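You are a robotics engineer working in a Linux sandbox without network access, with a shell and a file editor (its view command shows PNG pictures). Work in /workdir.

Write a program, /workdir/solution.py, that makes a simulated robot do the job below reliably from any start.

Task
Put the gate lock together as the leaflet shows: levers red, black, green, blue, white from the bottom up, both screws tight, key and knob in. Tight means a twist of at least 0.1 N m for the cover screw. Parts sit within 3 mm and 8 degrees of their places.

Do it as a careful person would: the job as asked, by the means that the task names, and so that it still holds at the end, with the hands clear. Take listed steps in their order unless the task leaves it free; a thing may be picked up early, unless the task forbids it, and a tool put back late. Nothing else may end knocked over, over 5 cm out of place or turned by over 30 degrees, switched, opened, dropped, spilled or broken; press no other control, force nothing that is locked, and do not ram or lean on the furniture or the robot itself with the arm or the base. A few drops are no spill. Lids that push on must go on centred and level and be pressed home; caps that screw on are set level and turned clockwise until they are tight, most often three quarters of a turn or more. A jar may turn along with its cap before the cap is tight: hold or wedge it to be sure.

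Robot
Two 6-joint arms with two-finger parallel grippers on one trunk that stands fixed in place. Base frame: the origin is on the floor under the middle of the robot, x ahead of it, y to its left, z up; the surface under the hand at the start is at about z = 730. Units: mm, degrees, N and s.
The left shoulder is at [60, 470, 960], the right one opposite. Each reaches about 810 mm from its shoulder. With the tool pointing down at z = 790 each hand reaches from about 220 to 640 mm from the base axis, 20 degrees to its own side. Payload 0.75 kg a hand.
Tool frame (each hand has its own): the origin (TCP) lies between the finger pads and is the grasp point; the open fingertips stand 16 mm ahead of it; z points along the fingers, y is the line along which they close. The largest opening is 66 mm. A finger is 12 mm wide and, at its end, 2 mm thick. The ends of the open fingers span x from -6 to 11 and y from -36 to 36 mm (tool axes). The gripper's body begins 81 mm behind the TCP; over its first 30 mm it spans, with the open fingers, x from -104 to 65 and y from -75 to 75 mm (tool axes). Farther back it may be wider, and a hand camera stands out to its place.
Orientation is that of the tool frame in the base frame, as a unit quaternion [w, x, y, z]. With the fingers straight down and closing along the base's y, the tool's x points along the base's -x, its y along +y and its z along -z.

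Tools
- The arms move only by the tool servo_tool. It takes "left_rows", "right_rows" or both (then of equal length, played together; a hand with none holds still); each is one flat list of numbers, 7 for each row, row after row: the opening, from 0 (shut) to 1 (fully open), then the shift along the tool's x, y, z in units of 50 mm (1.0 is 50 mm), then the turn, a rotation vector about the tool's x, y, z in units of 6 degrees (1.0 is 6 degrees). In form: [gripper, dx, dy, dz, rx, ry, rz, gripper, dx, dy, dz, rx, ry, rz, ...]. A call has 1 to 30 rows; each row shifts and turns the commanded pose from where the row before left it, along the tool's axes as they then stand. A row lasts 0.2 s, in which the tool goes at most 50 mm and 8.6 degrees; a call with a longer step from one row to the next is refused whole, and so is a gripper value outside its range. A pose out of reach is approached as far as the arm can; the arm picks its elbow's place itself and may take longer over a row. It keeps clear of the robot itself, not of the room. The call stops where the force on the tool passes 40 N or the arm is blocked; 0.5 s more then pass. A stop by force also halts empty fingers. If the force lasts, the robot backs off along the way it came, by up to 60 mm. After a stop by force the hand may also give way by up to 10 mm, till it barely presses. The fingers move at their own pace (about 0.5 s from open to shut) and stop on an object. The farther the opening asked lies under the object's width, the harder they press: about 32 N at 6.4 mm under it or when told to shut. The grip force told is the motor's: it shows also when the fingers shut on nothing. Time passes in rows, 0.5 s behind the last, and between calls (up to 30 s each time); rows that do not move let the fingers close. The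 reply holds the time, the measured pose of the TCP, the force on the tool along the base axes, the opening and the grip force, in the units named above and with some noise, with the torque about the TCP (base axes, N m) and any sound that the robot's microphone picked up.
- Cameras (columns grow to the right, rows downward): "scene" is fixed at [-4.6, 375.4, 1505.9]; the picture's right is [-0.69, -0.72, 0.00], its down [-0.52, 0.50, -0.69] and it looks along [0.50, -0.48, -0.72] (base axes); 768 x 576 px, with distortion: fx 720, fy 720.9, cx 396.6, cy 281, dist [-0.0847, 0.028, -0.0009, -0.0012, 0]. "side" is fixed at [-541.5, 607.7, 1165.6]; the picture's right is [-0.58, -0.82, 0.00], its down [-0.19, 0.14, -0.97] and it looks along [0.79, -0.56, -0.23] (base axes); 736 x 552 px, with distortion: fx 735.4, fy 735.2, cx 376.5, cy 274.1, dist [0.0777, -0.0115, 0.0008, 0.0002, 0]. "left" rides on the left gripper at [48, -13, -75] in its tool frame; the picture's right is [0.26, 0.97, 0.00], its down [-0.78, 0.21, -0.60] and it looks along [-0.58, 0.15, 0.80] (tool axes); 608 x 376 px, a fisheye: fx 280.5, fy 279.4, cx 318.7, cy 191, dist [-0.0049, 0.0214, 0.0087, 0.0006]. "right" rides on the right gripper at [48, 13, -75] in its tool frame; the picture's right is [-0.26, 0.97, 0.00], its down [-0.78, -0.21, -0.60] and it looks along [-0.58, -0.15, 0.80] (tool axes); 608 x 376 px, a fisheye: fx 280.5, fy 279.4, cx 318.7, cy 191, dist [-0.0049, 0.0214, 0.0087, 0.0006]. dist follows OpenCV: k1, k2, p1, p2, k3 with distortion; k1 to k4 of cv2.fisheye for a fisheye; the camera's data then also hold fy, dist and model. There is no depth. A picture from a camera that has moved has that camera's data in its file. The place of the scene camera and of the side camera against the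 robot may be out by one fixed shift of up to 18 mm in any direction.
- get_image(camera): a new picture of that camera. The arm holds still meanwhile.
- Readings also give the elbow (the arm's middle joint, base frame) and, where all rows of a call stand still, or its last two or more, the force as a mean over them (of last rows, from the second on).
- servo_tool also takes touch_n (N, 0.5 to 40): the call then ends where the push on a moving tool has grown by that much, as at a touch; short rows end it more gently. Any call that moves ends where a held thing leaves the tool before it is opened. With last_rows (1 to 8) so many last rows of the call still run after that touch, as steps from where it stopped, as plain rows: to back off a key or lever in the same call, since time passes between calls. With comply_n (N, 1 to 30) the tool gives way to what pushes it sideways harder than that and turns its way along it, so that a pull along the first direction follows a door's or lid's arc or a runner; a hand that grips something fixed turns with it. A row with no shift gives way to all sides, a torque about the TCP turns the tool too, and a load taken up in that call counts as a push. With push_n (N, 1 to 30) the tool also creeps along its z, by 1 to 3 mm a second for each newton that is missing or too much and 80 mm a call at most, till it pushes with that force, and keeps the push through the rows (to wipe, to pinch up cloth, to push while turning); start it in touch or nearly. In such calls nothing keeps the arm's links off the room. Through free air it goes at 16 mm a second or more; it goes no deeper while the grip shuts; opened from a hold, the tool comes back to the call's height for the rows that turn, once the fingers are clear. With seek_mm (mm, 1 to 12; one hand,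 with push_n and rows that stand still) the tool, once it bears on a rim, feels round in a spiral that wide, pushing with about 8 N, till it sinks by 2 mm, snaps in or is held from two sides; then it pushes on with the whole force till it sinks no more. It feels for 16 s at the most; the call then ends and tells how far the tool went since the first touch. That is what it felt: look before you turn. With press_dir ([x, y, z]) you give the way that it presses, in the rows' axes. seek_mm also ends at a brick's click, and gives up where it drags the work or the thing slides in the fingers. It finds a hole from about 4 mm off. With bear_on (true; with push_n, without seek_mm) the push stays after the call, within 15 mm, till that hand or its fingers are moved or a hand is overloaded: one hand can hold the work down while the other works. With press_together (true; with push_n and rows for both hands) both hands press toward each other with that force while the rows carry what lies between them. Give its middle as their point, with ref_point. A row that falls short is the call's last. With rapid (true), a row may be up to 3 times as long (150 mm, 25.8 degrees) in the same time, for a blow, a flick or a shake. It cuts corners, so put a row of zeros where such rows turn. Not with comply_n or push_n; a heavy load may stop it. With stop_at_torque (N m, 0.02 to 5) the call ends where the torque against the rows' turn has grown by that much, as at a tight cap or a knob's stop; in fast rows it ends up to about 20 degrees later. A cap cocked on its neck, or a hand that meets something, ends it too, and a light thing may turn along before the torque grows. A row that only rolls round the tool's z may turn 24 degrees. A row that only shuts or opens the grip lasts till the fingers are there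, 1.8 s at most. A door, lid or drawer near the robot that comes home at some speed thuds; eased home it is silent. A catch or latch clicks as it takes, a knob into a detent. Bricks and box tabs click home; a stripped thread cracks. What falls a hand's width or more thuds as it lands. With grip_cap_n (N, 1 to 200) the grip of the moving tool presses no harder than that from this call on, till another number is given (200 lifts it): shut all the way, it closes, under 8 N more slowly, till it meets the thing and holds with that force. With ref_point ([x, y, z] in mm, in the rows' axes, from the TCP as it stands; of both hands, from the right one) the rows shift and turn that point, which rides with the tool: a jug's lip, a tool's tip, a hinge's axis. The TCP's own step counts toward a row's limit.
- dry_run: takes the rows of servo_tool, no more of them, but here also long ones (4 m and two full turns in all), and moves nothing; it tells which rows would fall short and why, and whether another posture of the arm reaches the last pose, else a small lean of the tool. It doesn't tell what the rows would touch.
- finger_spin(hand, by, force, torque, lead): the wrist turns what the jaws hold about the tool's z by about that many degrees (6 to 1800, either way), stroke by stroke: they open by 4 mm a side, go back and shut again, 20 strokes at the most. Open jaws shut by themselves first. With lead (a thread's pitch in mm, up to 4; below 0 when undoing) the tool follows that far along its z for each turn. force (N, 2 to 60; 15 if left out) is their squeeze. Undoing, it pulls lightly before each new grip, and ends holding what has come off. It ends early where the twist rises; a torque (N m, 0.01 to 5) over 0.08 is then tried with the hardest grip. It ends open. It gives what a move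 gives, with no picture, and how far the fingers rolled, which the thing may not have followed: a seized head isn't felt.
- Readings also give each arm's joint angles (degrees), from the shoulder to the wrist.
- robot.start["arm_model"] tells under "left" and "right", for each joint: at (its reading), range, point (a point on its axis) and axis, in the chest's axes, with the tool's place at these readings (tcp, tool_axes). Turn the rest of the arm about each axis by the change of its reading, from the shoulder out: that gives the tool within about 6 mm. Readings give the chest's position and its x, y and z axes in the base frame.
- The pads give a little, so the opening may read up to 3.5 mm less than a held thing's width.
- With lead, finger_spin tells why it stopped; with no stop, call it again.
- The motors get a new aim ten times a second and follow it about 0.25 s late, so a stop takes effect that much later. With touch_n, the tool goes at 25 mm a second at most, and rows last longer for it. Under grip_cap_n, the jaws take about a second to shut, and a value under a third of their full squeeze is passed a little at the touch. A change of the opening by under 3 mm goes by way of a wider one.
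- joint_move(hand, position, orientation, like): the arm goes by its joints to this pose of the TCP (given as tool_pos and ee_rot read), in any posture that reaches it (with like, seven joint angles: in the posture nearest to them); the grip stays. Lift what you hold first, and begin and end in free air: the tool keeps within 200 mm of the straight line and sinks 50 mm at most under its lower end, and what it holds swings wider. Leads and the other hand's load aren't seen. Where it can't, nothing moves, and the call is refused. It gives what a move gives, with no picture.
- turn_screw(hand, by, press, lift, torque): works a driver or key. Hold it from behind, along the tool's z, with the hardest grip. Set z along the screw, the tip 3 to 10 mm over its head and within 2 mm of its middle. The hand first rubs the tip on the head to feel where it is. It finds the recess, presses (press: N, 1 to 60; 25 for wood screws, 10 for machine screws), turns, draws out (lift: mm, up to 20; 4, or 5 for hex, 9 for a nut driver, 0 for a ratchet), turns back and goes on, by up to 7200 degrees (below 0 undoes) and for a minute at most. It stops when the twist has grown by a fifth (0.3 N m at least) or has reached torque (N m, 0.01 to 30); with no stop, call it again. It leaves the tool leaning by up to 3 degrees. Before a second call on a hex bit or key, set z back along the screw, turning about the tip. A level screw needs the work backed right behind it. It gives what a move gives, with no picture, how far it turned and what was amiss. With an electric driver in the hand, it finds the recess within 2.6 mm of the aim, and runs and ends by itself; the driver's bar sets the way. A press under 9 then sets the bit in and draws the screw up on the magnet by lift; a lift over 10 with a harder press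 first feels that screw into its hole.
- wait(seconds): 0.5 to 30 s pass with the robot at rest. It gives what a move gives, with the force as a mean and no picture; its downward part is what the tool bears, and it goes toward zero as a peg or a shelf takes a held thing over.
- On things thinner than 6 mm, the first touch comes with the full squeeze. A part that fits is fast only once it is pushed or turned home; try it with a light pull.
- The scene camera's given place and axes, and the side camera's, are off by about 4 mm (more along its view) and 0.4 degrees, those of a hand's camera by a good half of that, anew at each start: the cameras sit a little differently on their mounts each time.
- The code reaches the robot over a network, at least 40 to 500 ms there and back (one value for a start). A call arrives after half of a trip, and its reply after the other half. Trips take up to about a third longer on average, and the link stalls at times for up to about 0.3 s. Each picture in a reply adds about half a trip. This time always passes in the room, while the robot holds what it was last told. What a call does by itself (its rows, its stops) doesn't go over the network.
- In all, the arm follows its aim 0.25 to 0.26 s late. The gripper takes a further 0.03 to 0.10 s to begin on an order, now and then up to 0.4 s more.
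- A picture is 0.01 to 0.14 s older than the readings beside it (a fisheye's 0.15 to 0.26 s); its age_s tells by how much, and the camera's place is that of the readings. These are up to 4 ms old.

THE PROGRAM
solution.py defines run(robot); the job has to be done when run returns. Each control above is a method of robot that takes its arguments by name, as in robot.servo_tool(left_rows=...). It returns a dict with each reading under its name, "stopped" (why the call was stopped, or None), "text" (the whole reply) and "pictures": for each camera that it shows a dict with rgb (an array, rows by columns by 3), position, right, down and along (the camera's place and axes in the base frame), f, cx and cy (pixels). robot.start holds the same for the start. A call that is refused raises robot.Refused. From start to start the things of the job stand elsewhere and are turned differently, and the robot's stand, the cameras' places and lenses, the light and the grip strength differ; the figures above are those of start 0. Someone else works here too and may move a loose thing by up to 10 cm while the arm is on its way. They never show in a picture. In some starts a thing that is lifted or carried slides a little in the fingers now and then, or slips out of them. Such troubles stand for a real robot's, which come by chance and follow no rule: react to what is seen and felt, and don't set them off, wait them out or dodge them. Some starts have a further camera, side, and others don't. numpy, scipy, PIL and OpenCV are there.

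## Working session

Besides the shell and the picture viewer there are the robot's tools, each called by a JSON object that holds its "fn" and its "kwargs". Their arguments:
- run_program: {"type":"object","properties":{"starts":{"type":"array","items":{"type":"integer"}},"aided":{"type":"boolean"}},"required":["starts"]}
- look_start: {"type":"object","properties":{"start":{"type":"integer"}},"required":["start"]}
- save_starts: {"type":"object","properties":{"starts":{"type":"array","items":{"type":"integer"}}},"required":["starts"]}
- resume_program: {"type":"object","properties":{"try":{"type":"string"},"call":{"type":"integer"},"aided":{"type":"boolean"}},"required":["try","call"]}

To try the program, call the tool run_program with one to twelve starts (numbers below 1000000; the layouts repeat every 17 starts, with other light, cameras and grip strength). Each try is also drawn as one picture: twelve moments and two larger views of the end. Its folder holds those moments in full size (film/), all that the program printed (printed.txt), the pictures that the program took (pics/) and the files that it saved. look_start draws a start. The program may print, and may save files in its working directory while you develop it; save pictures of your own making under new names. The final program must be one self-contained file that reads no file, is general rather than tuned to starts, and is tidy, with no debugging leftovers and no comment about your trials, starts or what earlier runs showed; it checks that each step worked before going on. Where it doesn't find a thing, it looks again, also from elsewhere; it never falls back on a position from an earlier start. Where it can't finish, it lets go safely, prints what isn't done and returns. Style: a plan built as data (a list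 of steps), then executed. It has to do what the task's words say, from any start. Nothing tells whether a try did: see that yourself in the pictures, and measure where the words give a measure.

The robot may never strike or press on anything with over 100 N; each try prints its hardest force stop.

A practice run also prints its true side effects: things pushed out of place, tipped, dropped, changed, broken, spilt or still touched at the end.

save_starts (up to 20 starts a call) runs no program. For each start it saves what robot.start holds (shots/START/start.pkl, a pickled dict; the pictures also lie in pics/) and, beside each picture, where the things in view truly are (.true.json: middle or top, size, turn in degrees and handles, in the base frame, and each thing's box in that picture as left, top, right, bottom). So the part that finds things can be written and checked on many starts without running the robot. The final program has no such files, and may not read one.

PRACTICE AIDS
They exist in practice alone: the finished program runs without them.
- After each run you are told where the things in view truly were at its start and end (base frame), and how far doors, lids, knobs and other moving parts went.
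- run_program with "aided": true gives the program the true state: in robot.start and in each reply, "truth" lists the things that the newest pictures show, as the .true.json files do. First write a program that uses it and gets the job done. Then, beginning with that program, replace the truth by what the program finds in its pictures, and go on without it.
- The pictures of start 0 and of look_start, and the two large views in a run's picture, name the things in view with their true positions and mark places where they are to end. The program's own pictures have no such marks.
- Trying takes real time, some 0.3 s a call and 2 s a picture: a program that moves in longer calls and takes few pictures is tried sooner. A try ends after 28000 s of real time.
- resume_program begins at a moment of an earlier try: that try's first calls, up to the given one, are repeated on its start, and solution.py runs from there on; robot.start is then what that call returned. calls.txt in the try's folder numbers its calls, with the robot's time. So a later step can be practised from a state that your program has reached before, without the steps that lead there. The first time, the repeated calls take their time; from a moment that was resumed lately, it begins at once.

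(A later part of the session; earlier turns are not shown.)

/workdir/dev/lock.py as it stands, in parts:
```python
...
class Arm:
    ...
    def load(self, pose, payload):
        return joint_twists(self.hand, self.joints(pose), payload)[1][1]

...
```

```bash
cd /workdir; cat runs/051_start69/dbg.txt | cut -c1-420 | head -150
```

```text
STEP 14 tighten the first screw call 132 t 228.4 wall 1
   #0 c134 DRIVER 0.70/387 [ 1.45 -0.56  0.19  0.    0.13  0.19]
   #1 c134 DRIVER 0.70/388 [ 1.46 -0.57  0.2   0.    0.13  0.19]
  approach 20 [-2.   -1.43 -0.18] [-0.36  0.62  0.06]
  approach 5 [1.02 2.26 1.08] [-0.15 -0.21  0.  ]
  lower [-0.14 -0.02  0.01] [-0.4 -1.2  1.2]
  reach [-0.14 -0.02  0.01]
  grip right 0 -> 31.8 29.2
  MOVED cross screwdriver [250.0, -108.0, 745.0] [250.0, -106.0, 791.0] -95.0 -95.0
   #2 c142 DRIVER 0.57/333 [ 0.01 -0.4   0.44 -0.49  0.47 -0.08]
   #3 c142 DRIVER 0.58/340 [-0.01 -0.3   0.48 -1.07  0.45 -0.08]
  tip [170.13  -0.73   3.73] [ 1. -0. -0.]
  path [ 445.96 -199.65  899.89] [ 464.81 -306.56  853.09] [   9.34   41.98  100.59   91.84   91.37 -143.4 ] [   0.95   31.84  100.29   54.7    69.62 -129.19] 14
  swung [0.57 1.7  7.54] [ 1.5 -0.4 -0.2] 31.0
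  MOVED cross screwdriver [250.0, -106.0, 791.0] [460.0, -266.0, 801.0] -95.0 100.0
  tip [ 29.04   0.64 169.37] [0.12 0.   0.99] [ 446.24 -195.53  730.36] 0 [ 1.5 -0.4 -0.2]
  MOVED cross screwdriver [460.0, -266.0, 801.0] [461.0, -275.0, 790.0] 100.0 99.0
  tip [  6.45   0.47 170.15] [-0.02  0.    1.  ] [ 446.22 -195.52  730.82] 1.7167461554058288 [-2.6 -1.1  2.8]
  MOVED cross screwdriver [461.0, -275.0, 790.0] [461.0, -278.0, 787.0] 99.0 99.0
  tip [  1.14   1.07 170.04] [-0.05  0.01  1.  ] [ 445.36 -196.66  729.77] 0.9128115145333724 [-1.7 -0.2  3.6]
  tip [ -7.03   0.4  168.73] [-0.11  0.    0.99] [ 443.33 -194.75  733.58] 0.0 [0.2 0.1 0.9]
  MOVED cross screwdriver [460.0, -279.0, 785.0] [458.0, -281.0, 808.0] 99.0 100.0
   #4 c154 DRIVER 0.43/185 [-0.03 -0.   -0.02  0.01 -0.09  0.01]
   #5 c154 DRIVER 0.42/184 [-0.04  0.04 -0.15 -0.19 -0.22  0.09]
  tip [ -7.3    0.37 168.69] [-0.11  0.    0.99]
  path [ 465.86 -310.44  846.49] [ 466.26 -312.71  844.03] [ 0.57 31.52 99.72 53.59 70.15 51.6 ] [ 0.04 33.38 99.88 54.88 69.7  49.32] 2
  swung [-0.23  1.46  3.84] [-1.8 -0.5  0.3] 31.0
  MOVED cross screwdriver [458.0, -281.0, 808.0] [458.0, -255.0, 807.0] 100.0 100.0
  tip [ -6.17   0.29 168.96] [-0.1   0.    0.99] [ 444.99 -188.25  734.76] 0 [-1.8 -0.5  0.3]
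  tip [ -5.59   0.24 169.1 ] [-0.1 -0.   1. ] [ 445.18 -188.71  732.91] 2.3713472350853957 [-2.6  0.8  1.7]
  tip [ -0.33  -0.42 169.14] [-0.07 -0.    1.  ] [ 445.16 -188.54  733.56] 2.224478015156513 [-3.8 -0.5  2.5]
  MOVED cross screwdriver [459.0, -259.0, 803.0] [460.0, -259.0, 829.0] 100.0 100.0
   #6 c164 DRIVER 0.45/208 [-0.   -0.01 -0.08  0.03 -0.07 -0.06]
   #7 c164 DRIVER 0.45/208 [ 0.    0.02 -0.12  0.05 -0.1  -0.26]
  tip [ -0.52  -0.51 169.05] [-0.07 -0.    1.  ]
  MOVED cross screwdriver [460.0, -259.0, 829.0] [381.0, -21.0, 899.0] 100.0 5.0
   #8 c166 DRIVER 0.48/227 [-0.12 -0.03 -0.34  0.06 -0.01 -0.09]
   #9 c166 DRIVER 0.49/229 [-0.09  0.03 -0.48  0.13  0.04 -0.45]
   #10 c166 COVER 0.80/417 [ 0.74  0.27 -0.14 -0.   -0.03 -0.12]
   #11 c166 COVER 0.80/417 [ 0.75  0.28 -0.15 -0.01 -0.03 -0.12]
  approach 15 [ 1.52 -1.16  1.83] [ 0.22 -0.18  0.03]
  MOVED cross screwdriver [381.0, -21.0, 899.0] [386.0, -24.0, 887.0] 5.0 3.0
   #12 c169 DRIVER 0.46/214 [-0.19 -0.05 -0.37  0.15 -0.02 -0.13]
   #13 c169 DRIVER 0.47/219 [-0.16 -0.01 -0.46  0.14 -0.09 -0.37]
   #14 c169 COVER 0.79/434 [-0.2  -0.2  -0.13  0.01 -0.03 -0.04]
   #15 c169 COVER 0.80/436 [-0.2  -0.2  -0.13  0.01 -0.03 -0.05]
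  approach 5 [ 0.14 -0.07 -0.79] [ 0.05 -0.03  0.09]
  MOVED cross screwdriver [386.0, -24.0, 887.0] [388.0, -22.0, 874.0] 3.0 9.0
   #16 c172 DRIVER 0.50/232 [-0.09 -0.   -0.38  0.03  0.06 -0.14]
   #17 c172 DRIVER 0.50/234 [-0.08  0.03 -0.47  0.05  0.04 -0.41]
   #18 c172 COVER 0.80/442 [ 0.    0.26 -0.02  0.03 -0.03 -0.09]
   #19 c172 COVER 0.80/443 [ 0.01  0.27 -0.04  0.03 -0.03 -0.08]
  tip [ -0.27  -0.48 168.77] [ 1.04  0.5  -4.36] 0.9459234555621918 [53.8  48.26 35.9   0.07 95.69 -0.18]
  !! turn_screw 173 the bit has found no recess ['turned: 48.0', 'stopped: the bit has found no recess']
  MOVED cross screwdriver [388.0, -22.0, 874.0] [385.0, -9.0, 872.0] 9.0 144.0
   #20 c174 DRIVER 0.41/244 [ 0.68  0.03  0.23 -1.22  7.27  0.09]
   #21 c174 DRIVER 0.42/255 [ 0.76  0.09  0.34 -1.35  7.52 -0.04]
  tip [ -0.27  -0.48 168.77] [-6.14  4.38 -0.53] 0.9386931386145303 [52.93 49.17 34.9   0.23 95.72 75.37] -0.029979442141637534
  TRUE 14 first screw [array([  65.8,  -43.5,   31. , -121. ]), array([ -67.8,   43.6,   31. , -131. ])]
STEP 15 tighten the second screw call 175 t 341.4 wall 150
  MOVED cross screwdriver [385.0, -9.0, 872.0] [385.0, -8.0, 903.0] 144.0 141.0
   #22 c176 DRIVER 0.41/242 [ 0.6   0.04  0.25 -1.24  7.07  0.09]
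   #23 c176 DRIVER 0.42/254 [ 0.7   0.14  0.38 -1.48  7.38  0.1 ]
  SETBACK 176 the screwdriver doesn't show between the fingers
  TRUE 15 second screw [array([  65.8,  -43.5,   31. , -121. ]), array([ -67.8,   43.6,   31. , -131. ])]
  lower [0.11 1.78 6.69] [ 0.2  1.6 11. ]
  lower [1.25 0.71 1.65] [ 0.2 -1.   5.9]
  grip right 42 -> 42.1 0.1
  MOVED cross screwdriver [385.0, -8.0, 903.0] [252.0, -106.0, 745.0] 141.0 -96.0
   #24 c188 DRIVER 0.70/386 [-2.23  2.86  0.17 -0.   -0.02 -0.73]
   #25 c188 DRIVER 0.71/392 [-2.24  2.84  0.19 -0.   -0.04 -0.73]
```

```bash
cd /workdir/dev; cat dry.py; cat n9.py | head -40; python3 - <<'EOF'
import json,glob,numpy as np
for s in range(17):
    T={}
    for f in glob.glob(f'/workdir/shots/{s}/pics/*.true.json'):
        t=json.load(open(f)); t=t['things'] if isinstance(t,dict) else t
        for x in t: T[x['name']]=x
    d=T.get('cross screwdriver'); c=T['lock case']
    print(s, d and (d['centre'],d['yaw'],round(np.hypot(d['centre'][0]-60,d['centre'][1]-470)),round(np.hypot(d['centre'][0]-60,d['centre'][1]+470))), c['centre'],c['yaw'],round(np.hypot(c['centre'][0]-60,c['centre'][1]-470)),round(np.hypot(c['centre'][0]-60,c['centre'][1]+470)))
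EOF
```

```text
'''kinematic dry run of the plan on surveyed scenes'''
from util import *
import sys,lock,traceback
def install(sc):
    for a in sc.arms:
        a.lag=Lag(a.hand); a.robot=None; a.held=None; a.as_gripped=None; a.opening=66; a.twist=0; a.guess_aim()
    old=sc.things; sc.things={t.name:t for t in lock_parts()}
    for n,t in sc.things.items(): t.local,t.home,t.landmark=old[n].local,old[n].local,old[n].landmark
N={'calls':0,'rows':0,'looks':0}; OUT=[]
def play(s,rows,**o):
    N['calls']+=1; N['rows']+=len(rows); q=s.aim.copy()
    for _ in range(3): q=s.aim-s.lag.predict(q,s.direction)
    s.q=q; s.width=max(s.opening,s.held_width if s.held else 0); s.twist=0.15
Arm.play=play
_follow=Arm.follow
def follow(s,path,*a,**k):
    qs=[s.q]+list(path); m=min(min((q-JOINT_LOW).min(),(JOINT_HIGH-q).min()) for q in path)
    if m<0: OUT.append(f'LIM{m:.0f}')
    solids=SC.solids(*[t for t in SC.things.values() if s.held and s.held.carries(t)]); worst=9
    for p,q in zip(qs,qs[1:]):
        for x in np.linspace(p,q,2+int(np.abs(p-q).max()/4))[1:]:
            worst=min(worst,SC.clearance(apply(s.true_pose(x),hand_points(s.opening or s.width)),solids,9))
    if worst<-1.5 and s.opening>0: OUT.append(f'HIT{worst:.0f}')
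    return _follow(s,path,*a,**k)
Arm.follow=follow
def look(s): N['looks']+=1
Arm.look=look
Scene.see=Scene.see_held=lambda s,*a:True
Scene.see_turn=lambda s,*a:None; Scene.see_seated=lambda s,*a:True
lock.grips=lambda a,w:True
def loc(s,n):
    t=s.scene.things[n]
    if t.pose is None: raise Setback('lost '+n)
    return t
Hands.locate=loc
_pick=Hands.pick
def pick(s,t,m):
    OUT.append(f'{"" if t.name==PART else t.name[:4]+"@"}{m.arm.hand[0]}{angle(m.grasp.pose[:3,2],-UP):.0f}{"*" if m.grasp.width!=t.grasps[0].width else ""}/{m.cost:.0f}'); _pick(s,t,m)
Hands.pick=pick
_drag=Hands.drag
def drag(s,a,step): OUT.append(f'drag{np.linalg.norm(step):.0f}'); _drag(s,a,step)
Hands.drag=drag
_st=Planner.over_screw
def over(a,h,t):
    r=_st(a,h,t); OUT.append(f'{a.hand[0]}{angle(r[:3,2],-UP):.0f}@{reach(a.hand,h):.0f}'); return r
Planner.over_screw=staticmethod(over)
Arm.turn_screw=lambda s,**k:''
lock.dbg=lambda *a:None
if __name__=='__main__':
  for s in map(int,sys.argv[1].split(',')):
    SC,P,G=pickle.load(open(f'sc{s}.pkl','rb')); install(SC); t=time.process_time()
    H=Hands.__new__(Hands); H.scene=SC; H.arms={a.hand:a for a in SC.arms}; H.planner=Planner(SC); line=[]
    for k in N: N[k]=0
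    for st in PLAN[1:]+[Withdraw()]:
        if len(sys.argv)>2 and PLAN.index(st) in range(1,10) if st in PLAN else 0:
            SC.things[st.part].put(SC.things[st.base].pose@st.seat,SC.things[st.base]); continue
        PART=getattr(st,'part',''); OUT.clear()
        try: st.run(H)
        except Setback as e:
            OUT.append(f'FAIL({e})')
            for a in SC.arms:
                if a.held: a.held.put(a.held.pose); a.hold(None)
            if isinstance(st,Insert): SC.things[st.part].put(SC.things[st.base].pose@st.seat,SC.things[st.base])
        line.append((PART[:3] if isinstance(st,Insert) else type(st).__name__[:2])+':'+'>'.join(dict.fromkeys(OUT)))
    print(s,' '.join(line),N,round(time.process_time()-t),flush=True)
from util import *
import dry,lock
for s in range(17):
    SC,P,G=pickle.load(open(f'sc{s}.pkl','rb')); dry.install(SC); pl=Planner(SC); a=SC.arms[1]; d=SC.things['screwdriver']
    for n in ('bolt','latch','cover','follower','ring'): SC.things[n].lose()
    h=pl.holds(d,d.pose,itertools.product([a],d.grasps)); m=pl.join(h,h); a.q=a.joints(raised(d.pose@m.grasp.pose,45)); d.holder=a; d.local=inv(m.grasp.pose); a.held=d; a.width=32
    t=time.time(); tip=apply(d.local,DRIVER_TIP)
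    try: p=pl.straightening(a,tip); print(s,round(slant(tip)),round(m.cost,1),a.q.round(),p[-1][:3,3].round(),a.joints(p[0]).round(),a.joints(p[-1]).round(),round(time.time()-t,1))
    except Setback as e: print(s,e)
0 ([295.0, 9.0, 745.0], -98.0, 517, 534) [466.0, -105.0, 748.0] -89.0 704 546
1 ([250.0, -108.0, 745.0], -95.0, 608, 409) [408.0, -64.0, 748.0] -86.0 637 535
2 ([319.0, -235.0, 745.0], -99.0, 751, 350) [452.0, -247.0, 748.0] -85.0 817 451
3 None [397.0, -217.0, 748.0] -100.0 765 421
4 None [442.0, -16.0, 748.0] -85.0 618 593
5 None [397.0, -132.0, 748.0] -86.0 690 477
6 None [429.0, -81.0, 748.0] -100.0 663 536
7 ([287.0, -65.0, 745.0], -89.0, 581, 464) [444.0, -97.0, 748.0] -81.0 685 535
8 None [488.0, -158.0, 748.0] -87.0 760 530
9 ([314.0, -137.0, 745.0], -94.0, 658, 419) [416.0, -205.0, 748.0] -90.0 763 444
10 ([273.0, -92.0, 745.0], -82.0, 601, 434) [386.0, -141.0, 748.0] -94.0 693 463
11 ([306.0, -95.0, 745.0], -82.0, 616, 448) [415.0, -106.0, 748.0] -88.0 677 508
12 ([326.0, -38.0, 745.0], -93.0, 573, 507) [439.0, -98.0, 748.0] -90.0 683 531
13 ([305.0, -27.0, 745.0], -96.0, 554, 506) [445.0, -129.0, 748.0] -70.0 712 514
14 ([311.0, -45.0, 745.0], -94.0, 573, 494) [414.0, -61.0, 748.0] -90.0 638 541
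15 None [443.0, -107.0, 748.0] -77.0 693 528
16 None [445.0, -230.0, 748.0] -91.0 799 454
```

```bash
cd /workdir; grep -n "class Tighten" -A75 dev/src_bak2/90_plan.py; ls runs/051_start69/pics; grep -l "finger_spin" runs/*/calls.txt | head -20
```

```text
195:class Tighten:
196-    """Turn a screw down with the fingers: by long rolls of the wrist, then by short strokes till it is tight."""
197-    part: str
198-    hole: tuple
199-    THREAD, ROLL, OPEN, TIGHT = 2160, 315, 21, 0.12
200-
201-    def __str__(self):
202-        return f"tighten the {self.part}"
203-
204-    def run(self, hands):
205-        cover, screw = hands.locate("cover"), hands.scene.things[self.part]
206-        hole = (*self.hole, 2.6)
207-        arm, lean = hands.planner.stance(apply(cover.pose, hole))
208-
209-        def stance(roll, aside):
210-            """The fingertips on the cover, with the screw so far aside from the wrist's axis."""
211-            head = apply(cover.pose, hole) + UP * lean / 10
212-            return (shift(*head) @ turn("z", bearing(arm.hand, head)) @ turn("y", -lean) @ DOWN
213-                    @ turn("z", roll) @ shift(-aside, 0, -16))
214-
215-        def stroke(degrees, aside, height, **options):
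216-            """Pinch the head, roll and let go. Returns why the roll fell short, or None."""
217-            hands.check(arm.roll(arm.joints(stance(-degrees / 2, aside))[5] - arm.q[5]))
218-            hands.expect(cover, arm.look())
219-            goal = stance(-degrees / 2, aside)
220-            hands.approach(Glide(arm, goal), goal, (13, 8.5, 4.5))
221-            hands.lower(arm, raised(goal, height), 1)
222-            arm.grip(0)
223-            stopped = arm.roll(degrees, **options) if grips(arm, 11) else "missed"
224-            arm.grip(self.OPEN)
225-            hands.check(arm.line(raised(arm.pose, 17)))
226-            return stopped
227-
228-        arm.opening = self.OPEN
229-        hands.travel(arm, raised(stance(0, 0), 25))
230-        while screw.turned < self.THREAD:
231-            screw.turned += self.ROLL / (2 if stroke(self.ROLL, 0, 2 - 5 * screw.turned / self.THREAD) else 1)
232-        tight = 0
233-        for _ in range(16):
234-            tight += "torque" in (stroke(60, 2.5, -4, pace=6, stop_at_torque=self.TIGHT) or "")
235-            if tight == 3:
236-                screw.local = shift(*self.hole, -16.9)
237-                return hands.lift(arm, 25)
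238-        raise Setback(f"the {self.part} doesn't come tight")
239-
240-
241-@dataclass
242-class Withdraw:
243-    """Put down what is still held, and take the hands away."""
244-
245-    def __str__(self):
246-        return "take the hands clear"
247-
248-    def run(self, hands):
249-        for arm in hands.scene.arms:
250-            move = arm.held and hands.planner.move_aside(arm.held)
251-            if move:
252-                hands.put_down(arm.held, move)
253-        for arm in hands.scene.arms:
254-            hands.park(arm)
255-
256-
257-# ---------------------------------------------------------------- the plan
258-
259-SCREW_HOLES = {"first screw": (-68, 43), "second screw": (66, -43)}
260-
261-PLAN = [
262-    Survey(),
263-    Lay("bolt", "case", shift(30.1, -2, 4), 33, nose=(69, 0, 14), exact=0.6),
264-    Insert("ring", "case", shift(2, -36, 4), 23, drop=5),
265-    *(Insert(colour + " lever", "case", shift(-40, -2, 8 + 4 * k) @ turn("z", 1), 29 - 4 * k, drop=1.5)
266-      for k, colour in enumerate(LEVERS)),
267-    Lay("latch", "case", shift(28.8, 44.8, 4), 25, drop=9, nose=(65, 0, 5), exact=0.8),
268-    Insert("follower", "case", shift(-18, 32, 4), 4.5),
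269-    DrawNear(tuple(SCREW_HOLES.values())),
270-    Close("cover", "case", shift(0, 0, 29.4), 8),
160_right.json
160_right.png
162_right.json
162_right.png
170_right.json
170_right.png
176_right.json
176_right.png
178_right.json
178_right.png
180_right.json
180_right.png
182_right.json
182_right.png
184_right.json
184_right.png
189_right.json
189_right.png
191_right.json
191_right.png
193_right.json
193_right.png
195_right.json
195_right.png
198_right.json
198_right.png
201_right.json
201_right.png
204_right.json
204_right.png
207_right.json
207_right.png
209_right.json
209_right.png
222_right.json
222_right.png
runs/027_start1/calls.txt
runs/028_start1/calls.txt
runs/042_start1/calls.txt
```

```bash
cd /workdir; cat src/30_vision.py; sed -n 1,140p src/20_shapes.py
```

```text
# ---------------------------------------------------------------- pictures and edge fitting

TRUST = 0.15    # the weight of a pixel's length of edge; it is low as the errors along an edge go together


def sample(image, pixels):
    pixels = pixels.astype(np.float32)
    return cv2.remap(image, pixels[..., 0], pixels[..., 1], cv2.INTER_LINEAR, borderMode=cv2.BORDER_REPLICATE)


class Picture:
    """A fisheye picture from a hand, with the arm's state when it was taken."""

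    def __init__(self, arm, data):
        self.arm, self.q, self.width = arm, arm.q.copy(), arm.width
        self.data, self.rgb = data, data["rgb"]
        self.focal, self.centre = np.array([data["f"], data["fy"]]), np.array([data["cx"], data["cy"]])
        self.distortion = data["dist"]
        self.image = cv2.GaussianBlur(np.sqrt(self.rgb.astype(np.float32) + 6) * 16, (0, 0), 0.6)
        self.responses = self.materials = None
        self.update()

    def update(self):
        """Take over the arm's newest calibration."""
        self.tool = self.arm.true_pose(self.q)
        self.pose = self.tool @ self.arm.mount
        self.eye = self.pose[:3, 3]

    def project(self, points):
        local = (points - self.eye) @ self.pose[:3, :3]
        radius = np.hypot(local[..., 0], local[..., 1]) + 1e-9
        theta = np.arctan2(radius, local[..., 2])
        t, (k1, k2, k3, k4) = theta * theta, self.distortion
        scale = theta * (1 + t * (k1 + t * (k2 + t * (k3 + t * k4)))) / radius
        return local[..., :2] * scale[..., None] * self.focal + self.centre

    def rays(self, pixels):
        flat = (pixels - self.centre) / self.focal
        radius = np.linalg.norm(flat, axis=-1) + 1e-9
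        grid = np.linspace(0, 1.4, 60)
        theta = np.interp(radius, grid * np.polyval([*self.distortion[::-1], 1], grid * grid), grid)
        local = np.concatenate([flat * (np.sin(theta) / radius)[..., None], np.cos(theta)[..., None]], -1)
        return local @ self.pose[:3, :3].T

    def inside(self, pixels):
        height, width = self.rgb.shape[:2]
        u, v = pixels[..., 0], pixels[..., 1]
        return (u > 3) & (u < width - 4) & (v > 3) & (v < height - 4) & (np.hypot(u - width / 2, v - height / 2) < 295)

    def fingers(self):
        return finger_shadows(self.tool, self.width)

    def hidden(self, points, solids):
        """Which points lie behind one of the (shape, pose) pairs."""
        covered = np.zeros(len(points), bool)
        for shape, pose in solids:
            eye, local = apply(inv(pose), self.eye), apply(inv(pose), points)
            rays, middle = unit(local - eye), shape.middle - eye
            near = ~covered & (np.linalg.norm(np.cross(rays, middle), axis=1) < shape.radius)
            if near.any():
                covered[near] = shape.hides(eye, local[near])
        return covered

    def outline(self, shape, pose, solids):
        """The visible edge points of a shape: in space, in the picture, their normals and their weights."""
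        index = shape.seen_edges(apply(inv(pose), self.eye))
        index = index[(shape.lengths[index] > 0) & self.inside(self.project(apply(pose, shape.points[index])))]
        index = index[~self.hidden(apply(pose, shape.points[index]), solids)]
        points = apply(pose, shape.points[index])
        pixels = self.project(points)
        along = (self.project(points + 0.1 * shape.tangents[index] @ pose[:3, :3].T) - pixels) * 10
        weights = np.minimum(np.linalg.norm(along, axis=1) * shape.lengths[index], 4)
        return points, pixels, unit(along)[:, ::-1] * (1, -1), weights

    def gradients(self, points, pivot):
        """How the points move in the picture with a twist about the pivot: n x 2 x 6."""
        pixels = self.project(points)
        moves = np.stack([(self.project(points + 0.01 * axis) - pixels) * 100 for axis in pivot[:3, :3].T], -1)
        return np.concatenate([moves, np.radians(np.cross(apply(inv(pivot), points)[:, None], moves))], -1)

    def nearest_edges(self, pixels, normals, reach):
        """For each point, how far along its normal the likeliest edge lies, and how clear it is."""
        steps = np.arange(-reach - 1.5, reach + 1.51, 0.5)
        lines = pixels[:, None] + normals[:, None] * steps[:, None]
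        along = normals[:, None, ::-1] * (1, -1)
        profile = sum(sample(self.image, lines + k * along) for k in (-1, 0, 1)) / 3
        slope = np.linalg.norm(profile[:, 2:] - profile[:, :-2], axis=2) / math.sqrt(3)
        before, here, after, steps = slope[:, :-2], slope[:, 1:-1], slope[:, 2:], steps[2:-2]
        peak = (here >= after) & (here > before) & (here > 1.25)
        best = (peak * (here / (here + 5)) ** 2 * np.exp(-0.5 * (steps / (0.6 * reach)) ** 2)).argmax(1)
        at = np.arange(len(pixels)), best
        a, b, c = before[at], here[at], after[at]
        return steps[best] + 0.5 * np.clip(0.5 * (a - c) / (a - 2 * b + c - 1e-6), -1, 1), peak[at] * b * b / (b * b + 6)

    def edge_response(self, level):
        """Edge strength (0 to 255) in twelve directions, spread widely (level 0) to not at all (level 2)."""
        if self.responses is None:
            gx, gy = (cv2.Sobel(self.image, cv2.CV_32F, *d, scale=1 / 8) for d in ((1, 0), (0, 1)))
            mean = np.full((1, 3), 1 / 3)
            cos, sin = cv2.transform(gx * gx - gy * gy, mean), cv2.transform(2 * gx * gy, mean)
            size = cv2.magnitude(cos, sin) + 1e-6
            maps = [(255 * np.maximum(cos * math.cos(a) + sin * math.sin(a), 0) ** 2 / (size * (size + 9))).astype(np.uint8)
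                    for a in np.arange(12) * np.pi / 6]
            self.responses = [np.stack([cv2.GaussianBlur(cv2.dilate(m, np.ones((r + 1, r + 1))), (0, 0), 0.5 + r / 2)
                                        for m in maps]) for r in (4, 2, 0)]
        return self.responses[level]


@dataclass
class Fit:
    pose: np.ndarray
    length: float = 1.0             # of the model's visible edges, in pixels
    support: float = 0.0            # the part of that length which the pictures bear out
    information: np.ndarray = None  # about the shape's own axes

    @property
    def score(self):
        return self.support / self.length


@dataclass
class Guess:
    """A shape at a pose that may be off by sigma (mm, degrees) in the pivot's axes."""
    shape: Shape
    pose: np.ndarray
    pivot: np.ndarray
    sigma: tuple
    solids: list = field(default_factory=list)
    behind_fingers: bool = True

    def moved(self, x):
        return self.pivot @ twist(x) @ inv(self.pivot) @ self.pose

    def outline(self, picture, x):
        solids = self.solids + (picture.fingers() if self.behind_fingers else [])
        return picture.outline(self.shape, self.moved(x), solids)

    def refine(self, pictures, x=np.zeros(6), reaches=(4, 3, 2, 2)):
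        """Pull the model's edges onto the nearest ones in the pictures."""
        prior = np.diag(1 / np.array(self.sigma, float) ** 2)
        for reach in reaches:
            rows = []
            for picture in pictures:
                points, pixels, normals, lengths = self.outline(picture, x)
                if len(points) >= 8:
                    pivot = frame(self.pivot[:3, :3], apply(self.pivot, x[:3]))
                    slopes = np.einsum("nk,nkj->nj", normals, picture.gradients(points, pivot))
                    rows.append((slopes, lengths, *picture.nearest_edges(pixels, normals, reach)))
            if not rows:
                return Fit(self.pose)
            slopes, lengths, offsets, clarity = map(np.concatenate, zip(*rows))
            step = np.zeros(6)
            for width in (0.7, 0.45, 0.3):
                misfit = (offsets - slopes @ step) / (width * reach)
                weights = TRUST * clarity * lengths * (2 / reach / (1 + misfit**2)) ** 2
                information = slopes.T @ (slopes * weights[:, None])
                step = np.linalg.solve(information + prior, slopes.T @ (weights * offsets) - prior @ x)
            x = np.r_[x[:3] + step[:3], untwist(twist(step) @ twist(x))[3:]]
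        support = clarity * lengths @ np.exp(-0.5 * ((offsets - slopes @ step) / 0.6) ** 2)
        carry = adjoint(inv(pivot) @ self.moved(x))
        return Fit(self.moved(x), lengths.sum(), support, carry.T @ information @ carry)

    def search(self, pictures, tries=2000, keep=3):
        """Try many poses around the guess against the edge maps, and refine the best few."""
        random, sigma = np.random.default_rng(0), np.array(self.sigma, float)
        views, metric = [], np.zeros((6, 6))
        for picture in pictures:
            points, pixels, normals, lengths = self.outline(picture, np.zeros(6))
            if len(points) >= 8:
                some = random.permutation(len(points))[:max(60, 160 // len(pictures))]
                moves, normals = picture.gradients(points[some], self.pivot), normals[some]
                direction = np.round(np.arctan2(normals[:, 1], normals[:, 0]) * 12 / np.pi).astype(int) % 12
                views.append((picture, pixels[some] + 0.5, moves, direction, lengths[some] * len(points) / len(some)))
                slopes = np.einsum("nk,nkj->nj", normals, moves)
                metric += slopes.T @ slopes / len(some)
        if not views:
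            return Fit(self.pose)
        metric /= len(views)

        def rate(xs, level):
            total = 0
            for picture, pixels, moves, direction, lengths in views:
                response = picture.edge_response(level)
                u, v = (np.clip(pixels[:, k] + xs @ moves[:, k].T, 0, response.shape[2 - k] - 1).astype(int)
                        for k in (0, 1))
                total = total + response[direction, v, u] @ lengths / 255
            return total / sum(view[4].sum() for view in views) - 0.004 * ((xs / sigma) ** 2).sum(1)

        xs = random.normal(size=(tries, 6)) * sigma
        xs[0] = 0
        xs = xs[np.argsort(-rate(xs, 0))[:40]]
        for level, spread in ((0, 3), (0, 2), (1, 1.5), (1, 1), (2, 0.6)):
            scatter = np.linalg.cholesky(np.linalg.inv(metric * 3 / spread**2 + np.diag(2 / sigma**2)))
            near = xs[:, None] + random.normal(size=(len(xs), 40, 6)) @ scatter.T
            near[:, 0] = xs
            rates = rate(near.reshape(-1, 6), level).reshape(len(xs), -1)
            xs = near[np.arange(len(xs)), rates.argmax(1)][np.argsort(-rates.max(1))]
        distinct = []
        for x in xs:
            if all((x - other) @ metric @ (x - other) > 2 for other in distinct):
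                distinct.append(x)
        return max((self.refine(pictures, x) for x in distinct[:keep]), key=lambda fit: fit.score)

    def search_twice(self, picture, wider, margin=0.03):
        """The fit near the guess, unless a wider search finds a clearly better one; few edges tell less."""
        near = self.search([picture])
        far = replace(self, sigma=np.hypot(self.sigma, wider)).search([picture])
        better = far.score > near.score + margin + 16 / (far.support + 1) and far.support > near.support
        return far if better else near


# ---------------------------------------------------------------- solid models

def circle(x, y, radius, sides):
    a = np.arange(sides) * 2 * np.pi / sides
    radius *= 1 + (np.pi / sides) ** 2 / 3
    return np.c_[x + radius * np.cos(a), y + radius * np.sin(a)]


def prism(outline, z0, z1):
    return np.array([np.c_[outline, np.full(len(outline), z)] for z in (z0, z1)], float)


def box(x0, x1, y0, y1, z0, z1):
    return prism([(x0, y0), (x1, y0), (x1, y1), (x0, y1)], z0, z1)


def lathe(profile, x=0, y=0, sides=16):
    return np.array([np.c_[circle(x, y, r, sides), np.full(sides, z)] for r, z in profile])


def rod(x, y, radius, z0, z1, sides=16):
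    return lathe([(radius, z0), (radius, z1)], x, y, sides)


def area_normal(ring):
    return np.cross(ring - ring[0], np.roll(ring, -1, 0) - ring[0]).sum(0)


MARKS = ("line", "red", "black", "green", "blue", "white")


class Shape:
    """Pieces, each a stack of rings and a kind: a material, "hole", "pit" or one of the flat MARKS."""

    def __init__(self, pieces, step=2.0):
        self.pieces, self.step = pieces, step
        lines, faces = [], []
        for rings, kind in pieces:
            if area_normal(rings[0]) @ (rings[-1] - rings[0]).mean(0) < 0:
                rings = rings[:, ::-1]
            lines += [(*line, rings.shape[1] == 4) for line in self._lines(rings, kind)]
            faces += self._faces(rings, kind)
        self.triangles, self.normals, self.signs = map(np.array, zip(*faces))
        start, end, first, second, marked, square = map(np.array, zip(*lines))
        lengths = np.linalg.norm(end - start, axis=1)
        counts = np.maximum(1, np.round(lengths / step)).astype(int)
        line = np.repeat(np.arange(len(counts)), counts)
        along = np.concatenate([(np.arange(n) + 0.5) / n for n in counts])
        self.points = start[line] + (end - start)[line] * along[:, None]
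        self.tangents = unit(end - start)[line]
        self.lengths = (lengths / counts)[line]
        self.sides, self.square = (first[line], second[line]), square[line]
        self.sharp = (((first * second).sum(1) < 0.8) | marked)[line]
        solids = [rings for rings, kind in pieces if kind not in ("hole", "pit", *MARKS)]
        self.corners = np.concatenate([rings.reshape(-1, 3) for rings in solids])
        self.middle = (self.corners.min(0) + self.corners.max(0)) / 2
        self.radius = np.linalg.norm(self.corners - self.middle, axis=1).max()
        self.blocks = np.array([self._block(rings) for rings in solids])

    def square_parts(self):
        """The same shape, with only the edges of its square pieces counting."""
        shape = Shape(self.pieces, self.step)
        shape.lengths = shape.lengths * shape.square
        return shape

    @staticmethod
    def _normals(rings, kind):
        """Outward normals of the bottom cap, the side faces and the top cap."""
        following = np.roll(rings, -1, 1)
        sides = unit(np.cross(following[1:] - rings[:-1], rings[1:] - following[:-1]))
        top, bottom = unit(area_normal(rings[-1])), -unit(area_normal(rings[0]))
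        return top if kind == "pit" else bottom, -sides if kind in ("hole", "pit") else sides, top

    def _lines(self, rings, kind):
        bottom, sides, top = self._normals(rings, kind)
        levels, n = rings.shape[:2]
        if kind in MARKS:
            return [(rings[-1, j - 1], rings[-1, j], top, top, True) for j in range(n)]
        normals = np.concatenate([np.tile(bottom, (1, n, 1)), sides, np.tile(top, (1, n, 1))])
        return ([(rings[i, j], rings[i, (j + 1) % n], normals[i, j], normals[i + 1, j], False)
                 for i in range(levels) for j in range(n)]
                + [(rings[i, j], rings[i + 1, j], sides[i, j - 1], sides[i, j], False)
                   for i in range(levels - 1) for j in range(n)])

    def _faces(self, rings, kind):
        """Triangles with a sign: the caps of holes and pits cancel the faces that they lie in."""
        if kind in MARKS:
            return []
        bottom, sides, top = self._normals(rings, kind)
        levels, n = rings.shape[:2]
        faces = []
        for i, j in itertools.product(range(levels - 1), range(n)):
            a, b, c, d = rings[i, j], rings[i, (j + 1) % n], rings[i + 1, (j + 1) % n], rings[i + 1, j]
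            faces += [((a, b, c), sides[i, j], 1), ((a, c, d), sides[i, j], 1)]
        for ring, normal, cut in ((rings[0], bottom, kind == "hole"), (rings[-1], top, kind in ("hole", "pit"))):
            areas = np.cross(ring[1:-1] - ring[0], ring[2:] - ring[0]) @ top
            faces += [((ring[0], ring[j], ring[j + 1]), normal, np.sign(area) * (-1 if cut else 1))
                      for j, area in enumerate(areas, 1) if abs(area) > 1e-6]
        return faces

    @staticmethod
    def _block(rings):
        """The room that a piece takes as seen from above: middle, half size, radius of its corners, and top."""
        low, high = rings.min((0, 1)), rings.max((0, 1))
        half = (high - low)[:2] / 2
        round_piece = abs(half[0] - half[1]) < 0.01 and rings.shape[1] > 8
        return np.r_[low[:2] + half, half, half[0] * round_piece, high[2]]

    def hits(self, eye, points):
        """Which faces, of those that are turned to the eye, lie between it and each point."""
        facing = np.flatnonzero(((eye - self.triangles[:, 0]) * self.normals).sum(1) > 0)
        corners = self.triangles[facing] - eye
        planes = np.cross(corners, np.roll(corners, -1, 1))
        volume = (planes[:, 0] * corners[:, 2]).sum(1)
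        planes = (planes * np.sign(volume)[:, None, None]).astype(np.float32)
        rays = (points - eye - 0.7 * unit(points - eye) + (3e-4, 6e-4, 1e-4)).astype(np.float32)
        a, b, c = (rays @ planes[:, k].T for k in range(3))
        return facing, (a > 0) & (b > 0) & (c > 0) & (a + b + c > np.abs(volume).astype(np.float32))

    def hides(self, eye, points):
        facing, crossed = self.hits(eye, points)
        return crossed @ self.signs[facing].astype(np.float32) > 0.5

    def seen_edges(self, eye):
        view = unit(eye - self.points)
        a, b = ((view * normals).sum(1) for normals in self.sides)
        index = np.flatnonzero(np.where(self.sharp, (a > 0.03) | (b > 0.03), a * b < 0))
        return index[~self.hides(eye, self.points[index] + 0.15 * (self.sides[0] + self.sides[1])[index])]

    def distance(self, points):
        """Rough distance of each point from the solid and the room under it, below zero inside."""
        rounding, dz = self.blocks[:, 4], points[:, 2:] - self.blocks[:, 5]
        dx, dy = (np.abs(points[:, [k]] - self.blocks[:, k]) - self.blocks[:, k + 2] + rounding for k in (0, 1))
        flat = np.hypot(np.maximum(dx, 0), np.maximum(dy, 0)) + np.minimum(np.maximum(dx, dy), 0) - rounding
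        return (np.hypot(np.maximum(flat, 0), np.maximum(dz, 0)) + np.minimum(np.maximum(flat, dz), 0)).min(1)
```

```bash
cd /workdir/dev; python3 vf.py 051_start69 9,17,21 1.5; cat vf.py | head -50
```

```text
"""view logged fits: vf.py run ids [scale] [radius]"""
from util import *
import sys,lock
TH={t.name:t.shape for t in lock_parts()}
def shp(n): return getattr(lock,n,None) or TH.get(n)
class FA: 
    def __init__(s,e): s.q=np.zeros(6); s.width=e['width']; s.e=e; s.mount=inv(e['tool'])@e['pose']; s.hand=e['hand']
    def true_pose(s,q): return s.e['tool']
def pic(e): return Picture(FA(e),dict(rgb=e['rgb'],f=280.5,fy=279.4,cx=318.7,cy=191.,dist=np.array([-0.0049,0.0214,0.0087,0.0006])))
class Lazy(list):
    dir=None
    def __getitem__(s,i):
        e=list.__getitem__(s,i)
        if isinstance(e['rgb'],tuple):
            f=open(s.dir+'/fitpics.bin','rb'); f.seek(e['rgb'][0]); return dict(e,rgb=cv2.imdecode(np.frombuffer(f.read(e['rgb'][1]),np.uint8),1))
        return e if e['rgb'].ndim==3 else dict(e,rgb=cv2.imdecode(e['rgb'],1))
def fits(run):
    f=sorted(glob.glob(f'/workdir/runs/{run}*/fits.pkl'))[-1]; L=Lazy(pickle.load(open(f,'rb'))); L.dir=f[:-9]; return L
def show(e,scale=1,r=None,guess=False,plain=False):
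    p=pic(e); im=cv2.resize(p.rgb,None,fx=scale,fy=scale,interpolation=cv2.INTER_CUBIC); sh=shp(e['name'])
    if p.rgb.mean()<200: im=(255*(im/255.)**0.7).astype(np.uint8)
    sol=[(shp(n),T) for n,T in e['solids'] if shp(n)]+p.fingers()
    for T,col in ([(e['guess'],(255,0,0))] if guess else [])+([] if plain else [(e['fit'],(0,255,0))]):
        for u in p.outline(sh,T,sol)[1]:
            x,y=np.round((u+.5)*scale-.5).astype(int); im[y:y+1+(scale>2),x:x+1+(scale>2)]=col
    if r:
        x,y=(np.clip(p.project(apply(e['fit'],sh.middle)),0,(607,375))*scale).astype(int); R=int(r*scale)
        im=cv2.copyMakeBorder(im,R,R,R,R,cv2.BORDER_CONSTANT)[y:y+2*R,x:x+2*R].copy()
    cv2.putText(im,f"{e['name']} {e['score']:.2f}",(3,14),0,.5,(255,255,0),1); return im
if __name__=='__main__':
    L=fits(sys.argv[1]); ids=sys.argv[2].split(','); sc=float(sys.argv[3]) if len(sys.argv)>3 else 1; r=int(sys.argv[4]) if len(sys.argv)>4 else None
    ims=[show(L[int(i.strip('pg'))],sc,r,'g' in i,'p' in i) for i in ids]
    grid(ims,min(len(ims),max(1,1830//ims[0].shape[1])))
```

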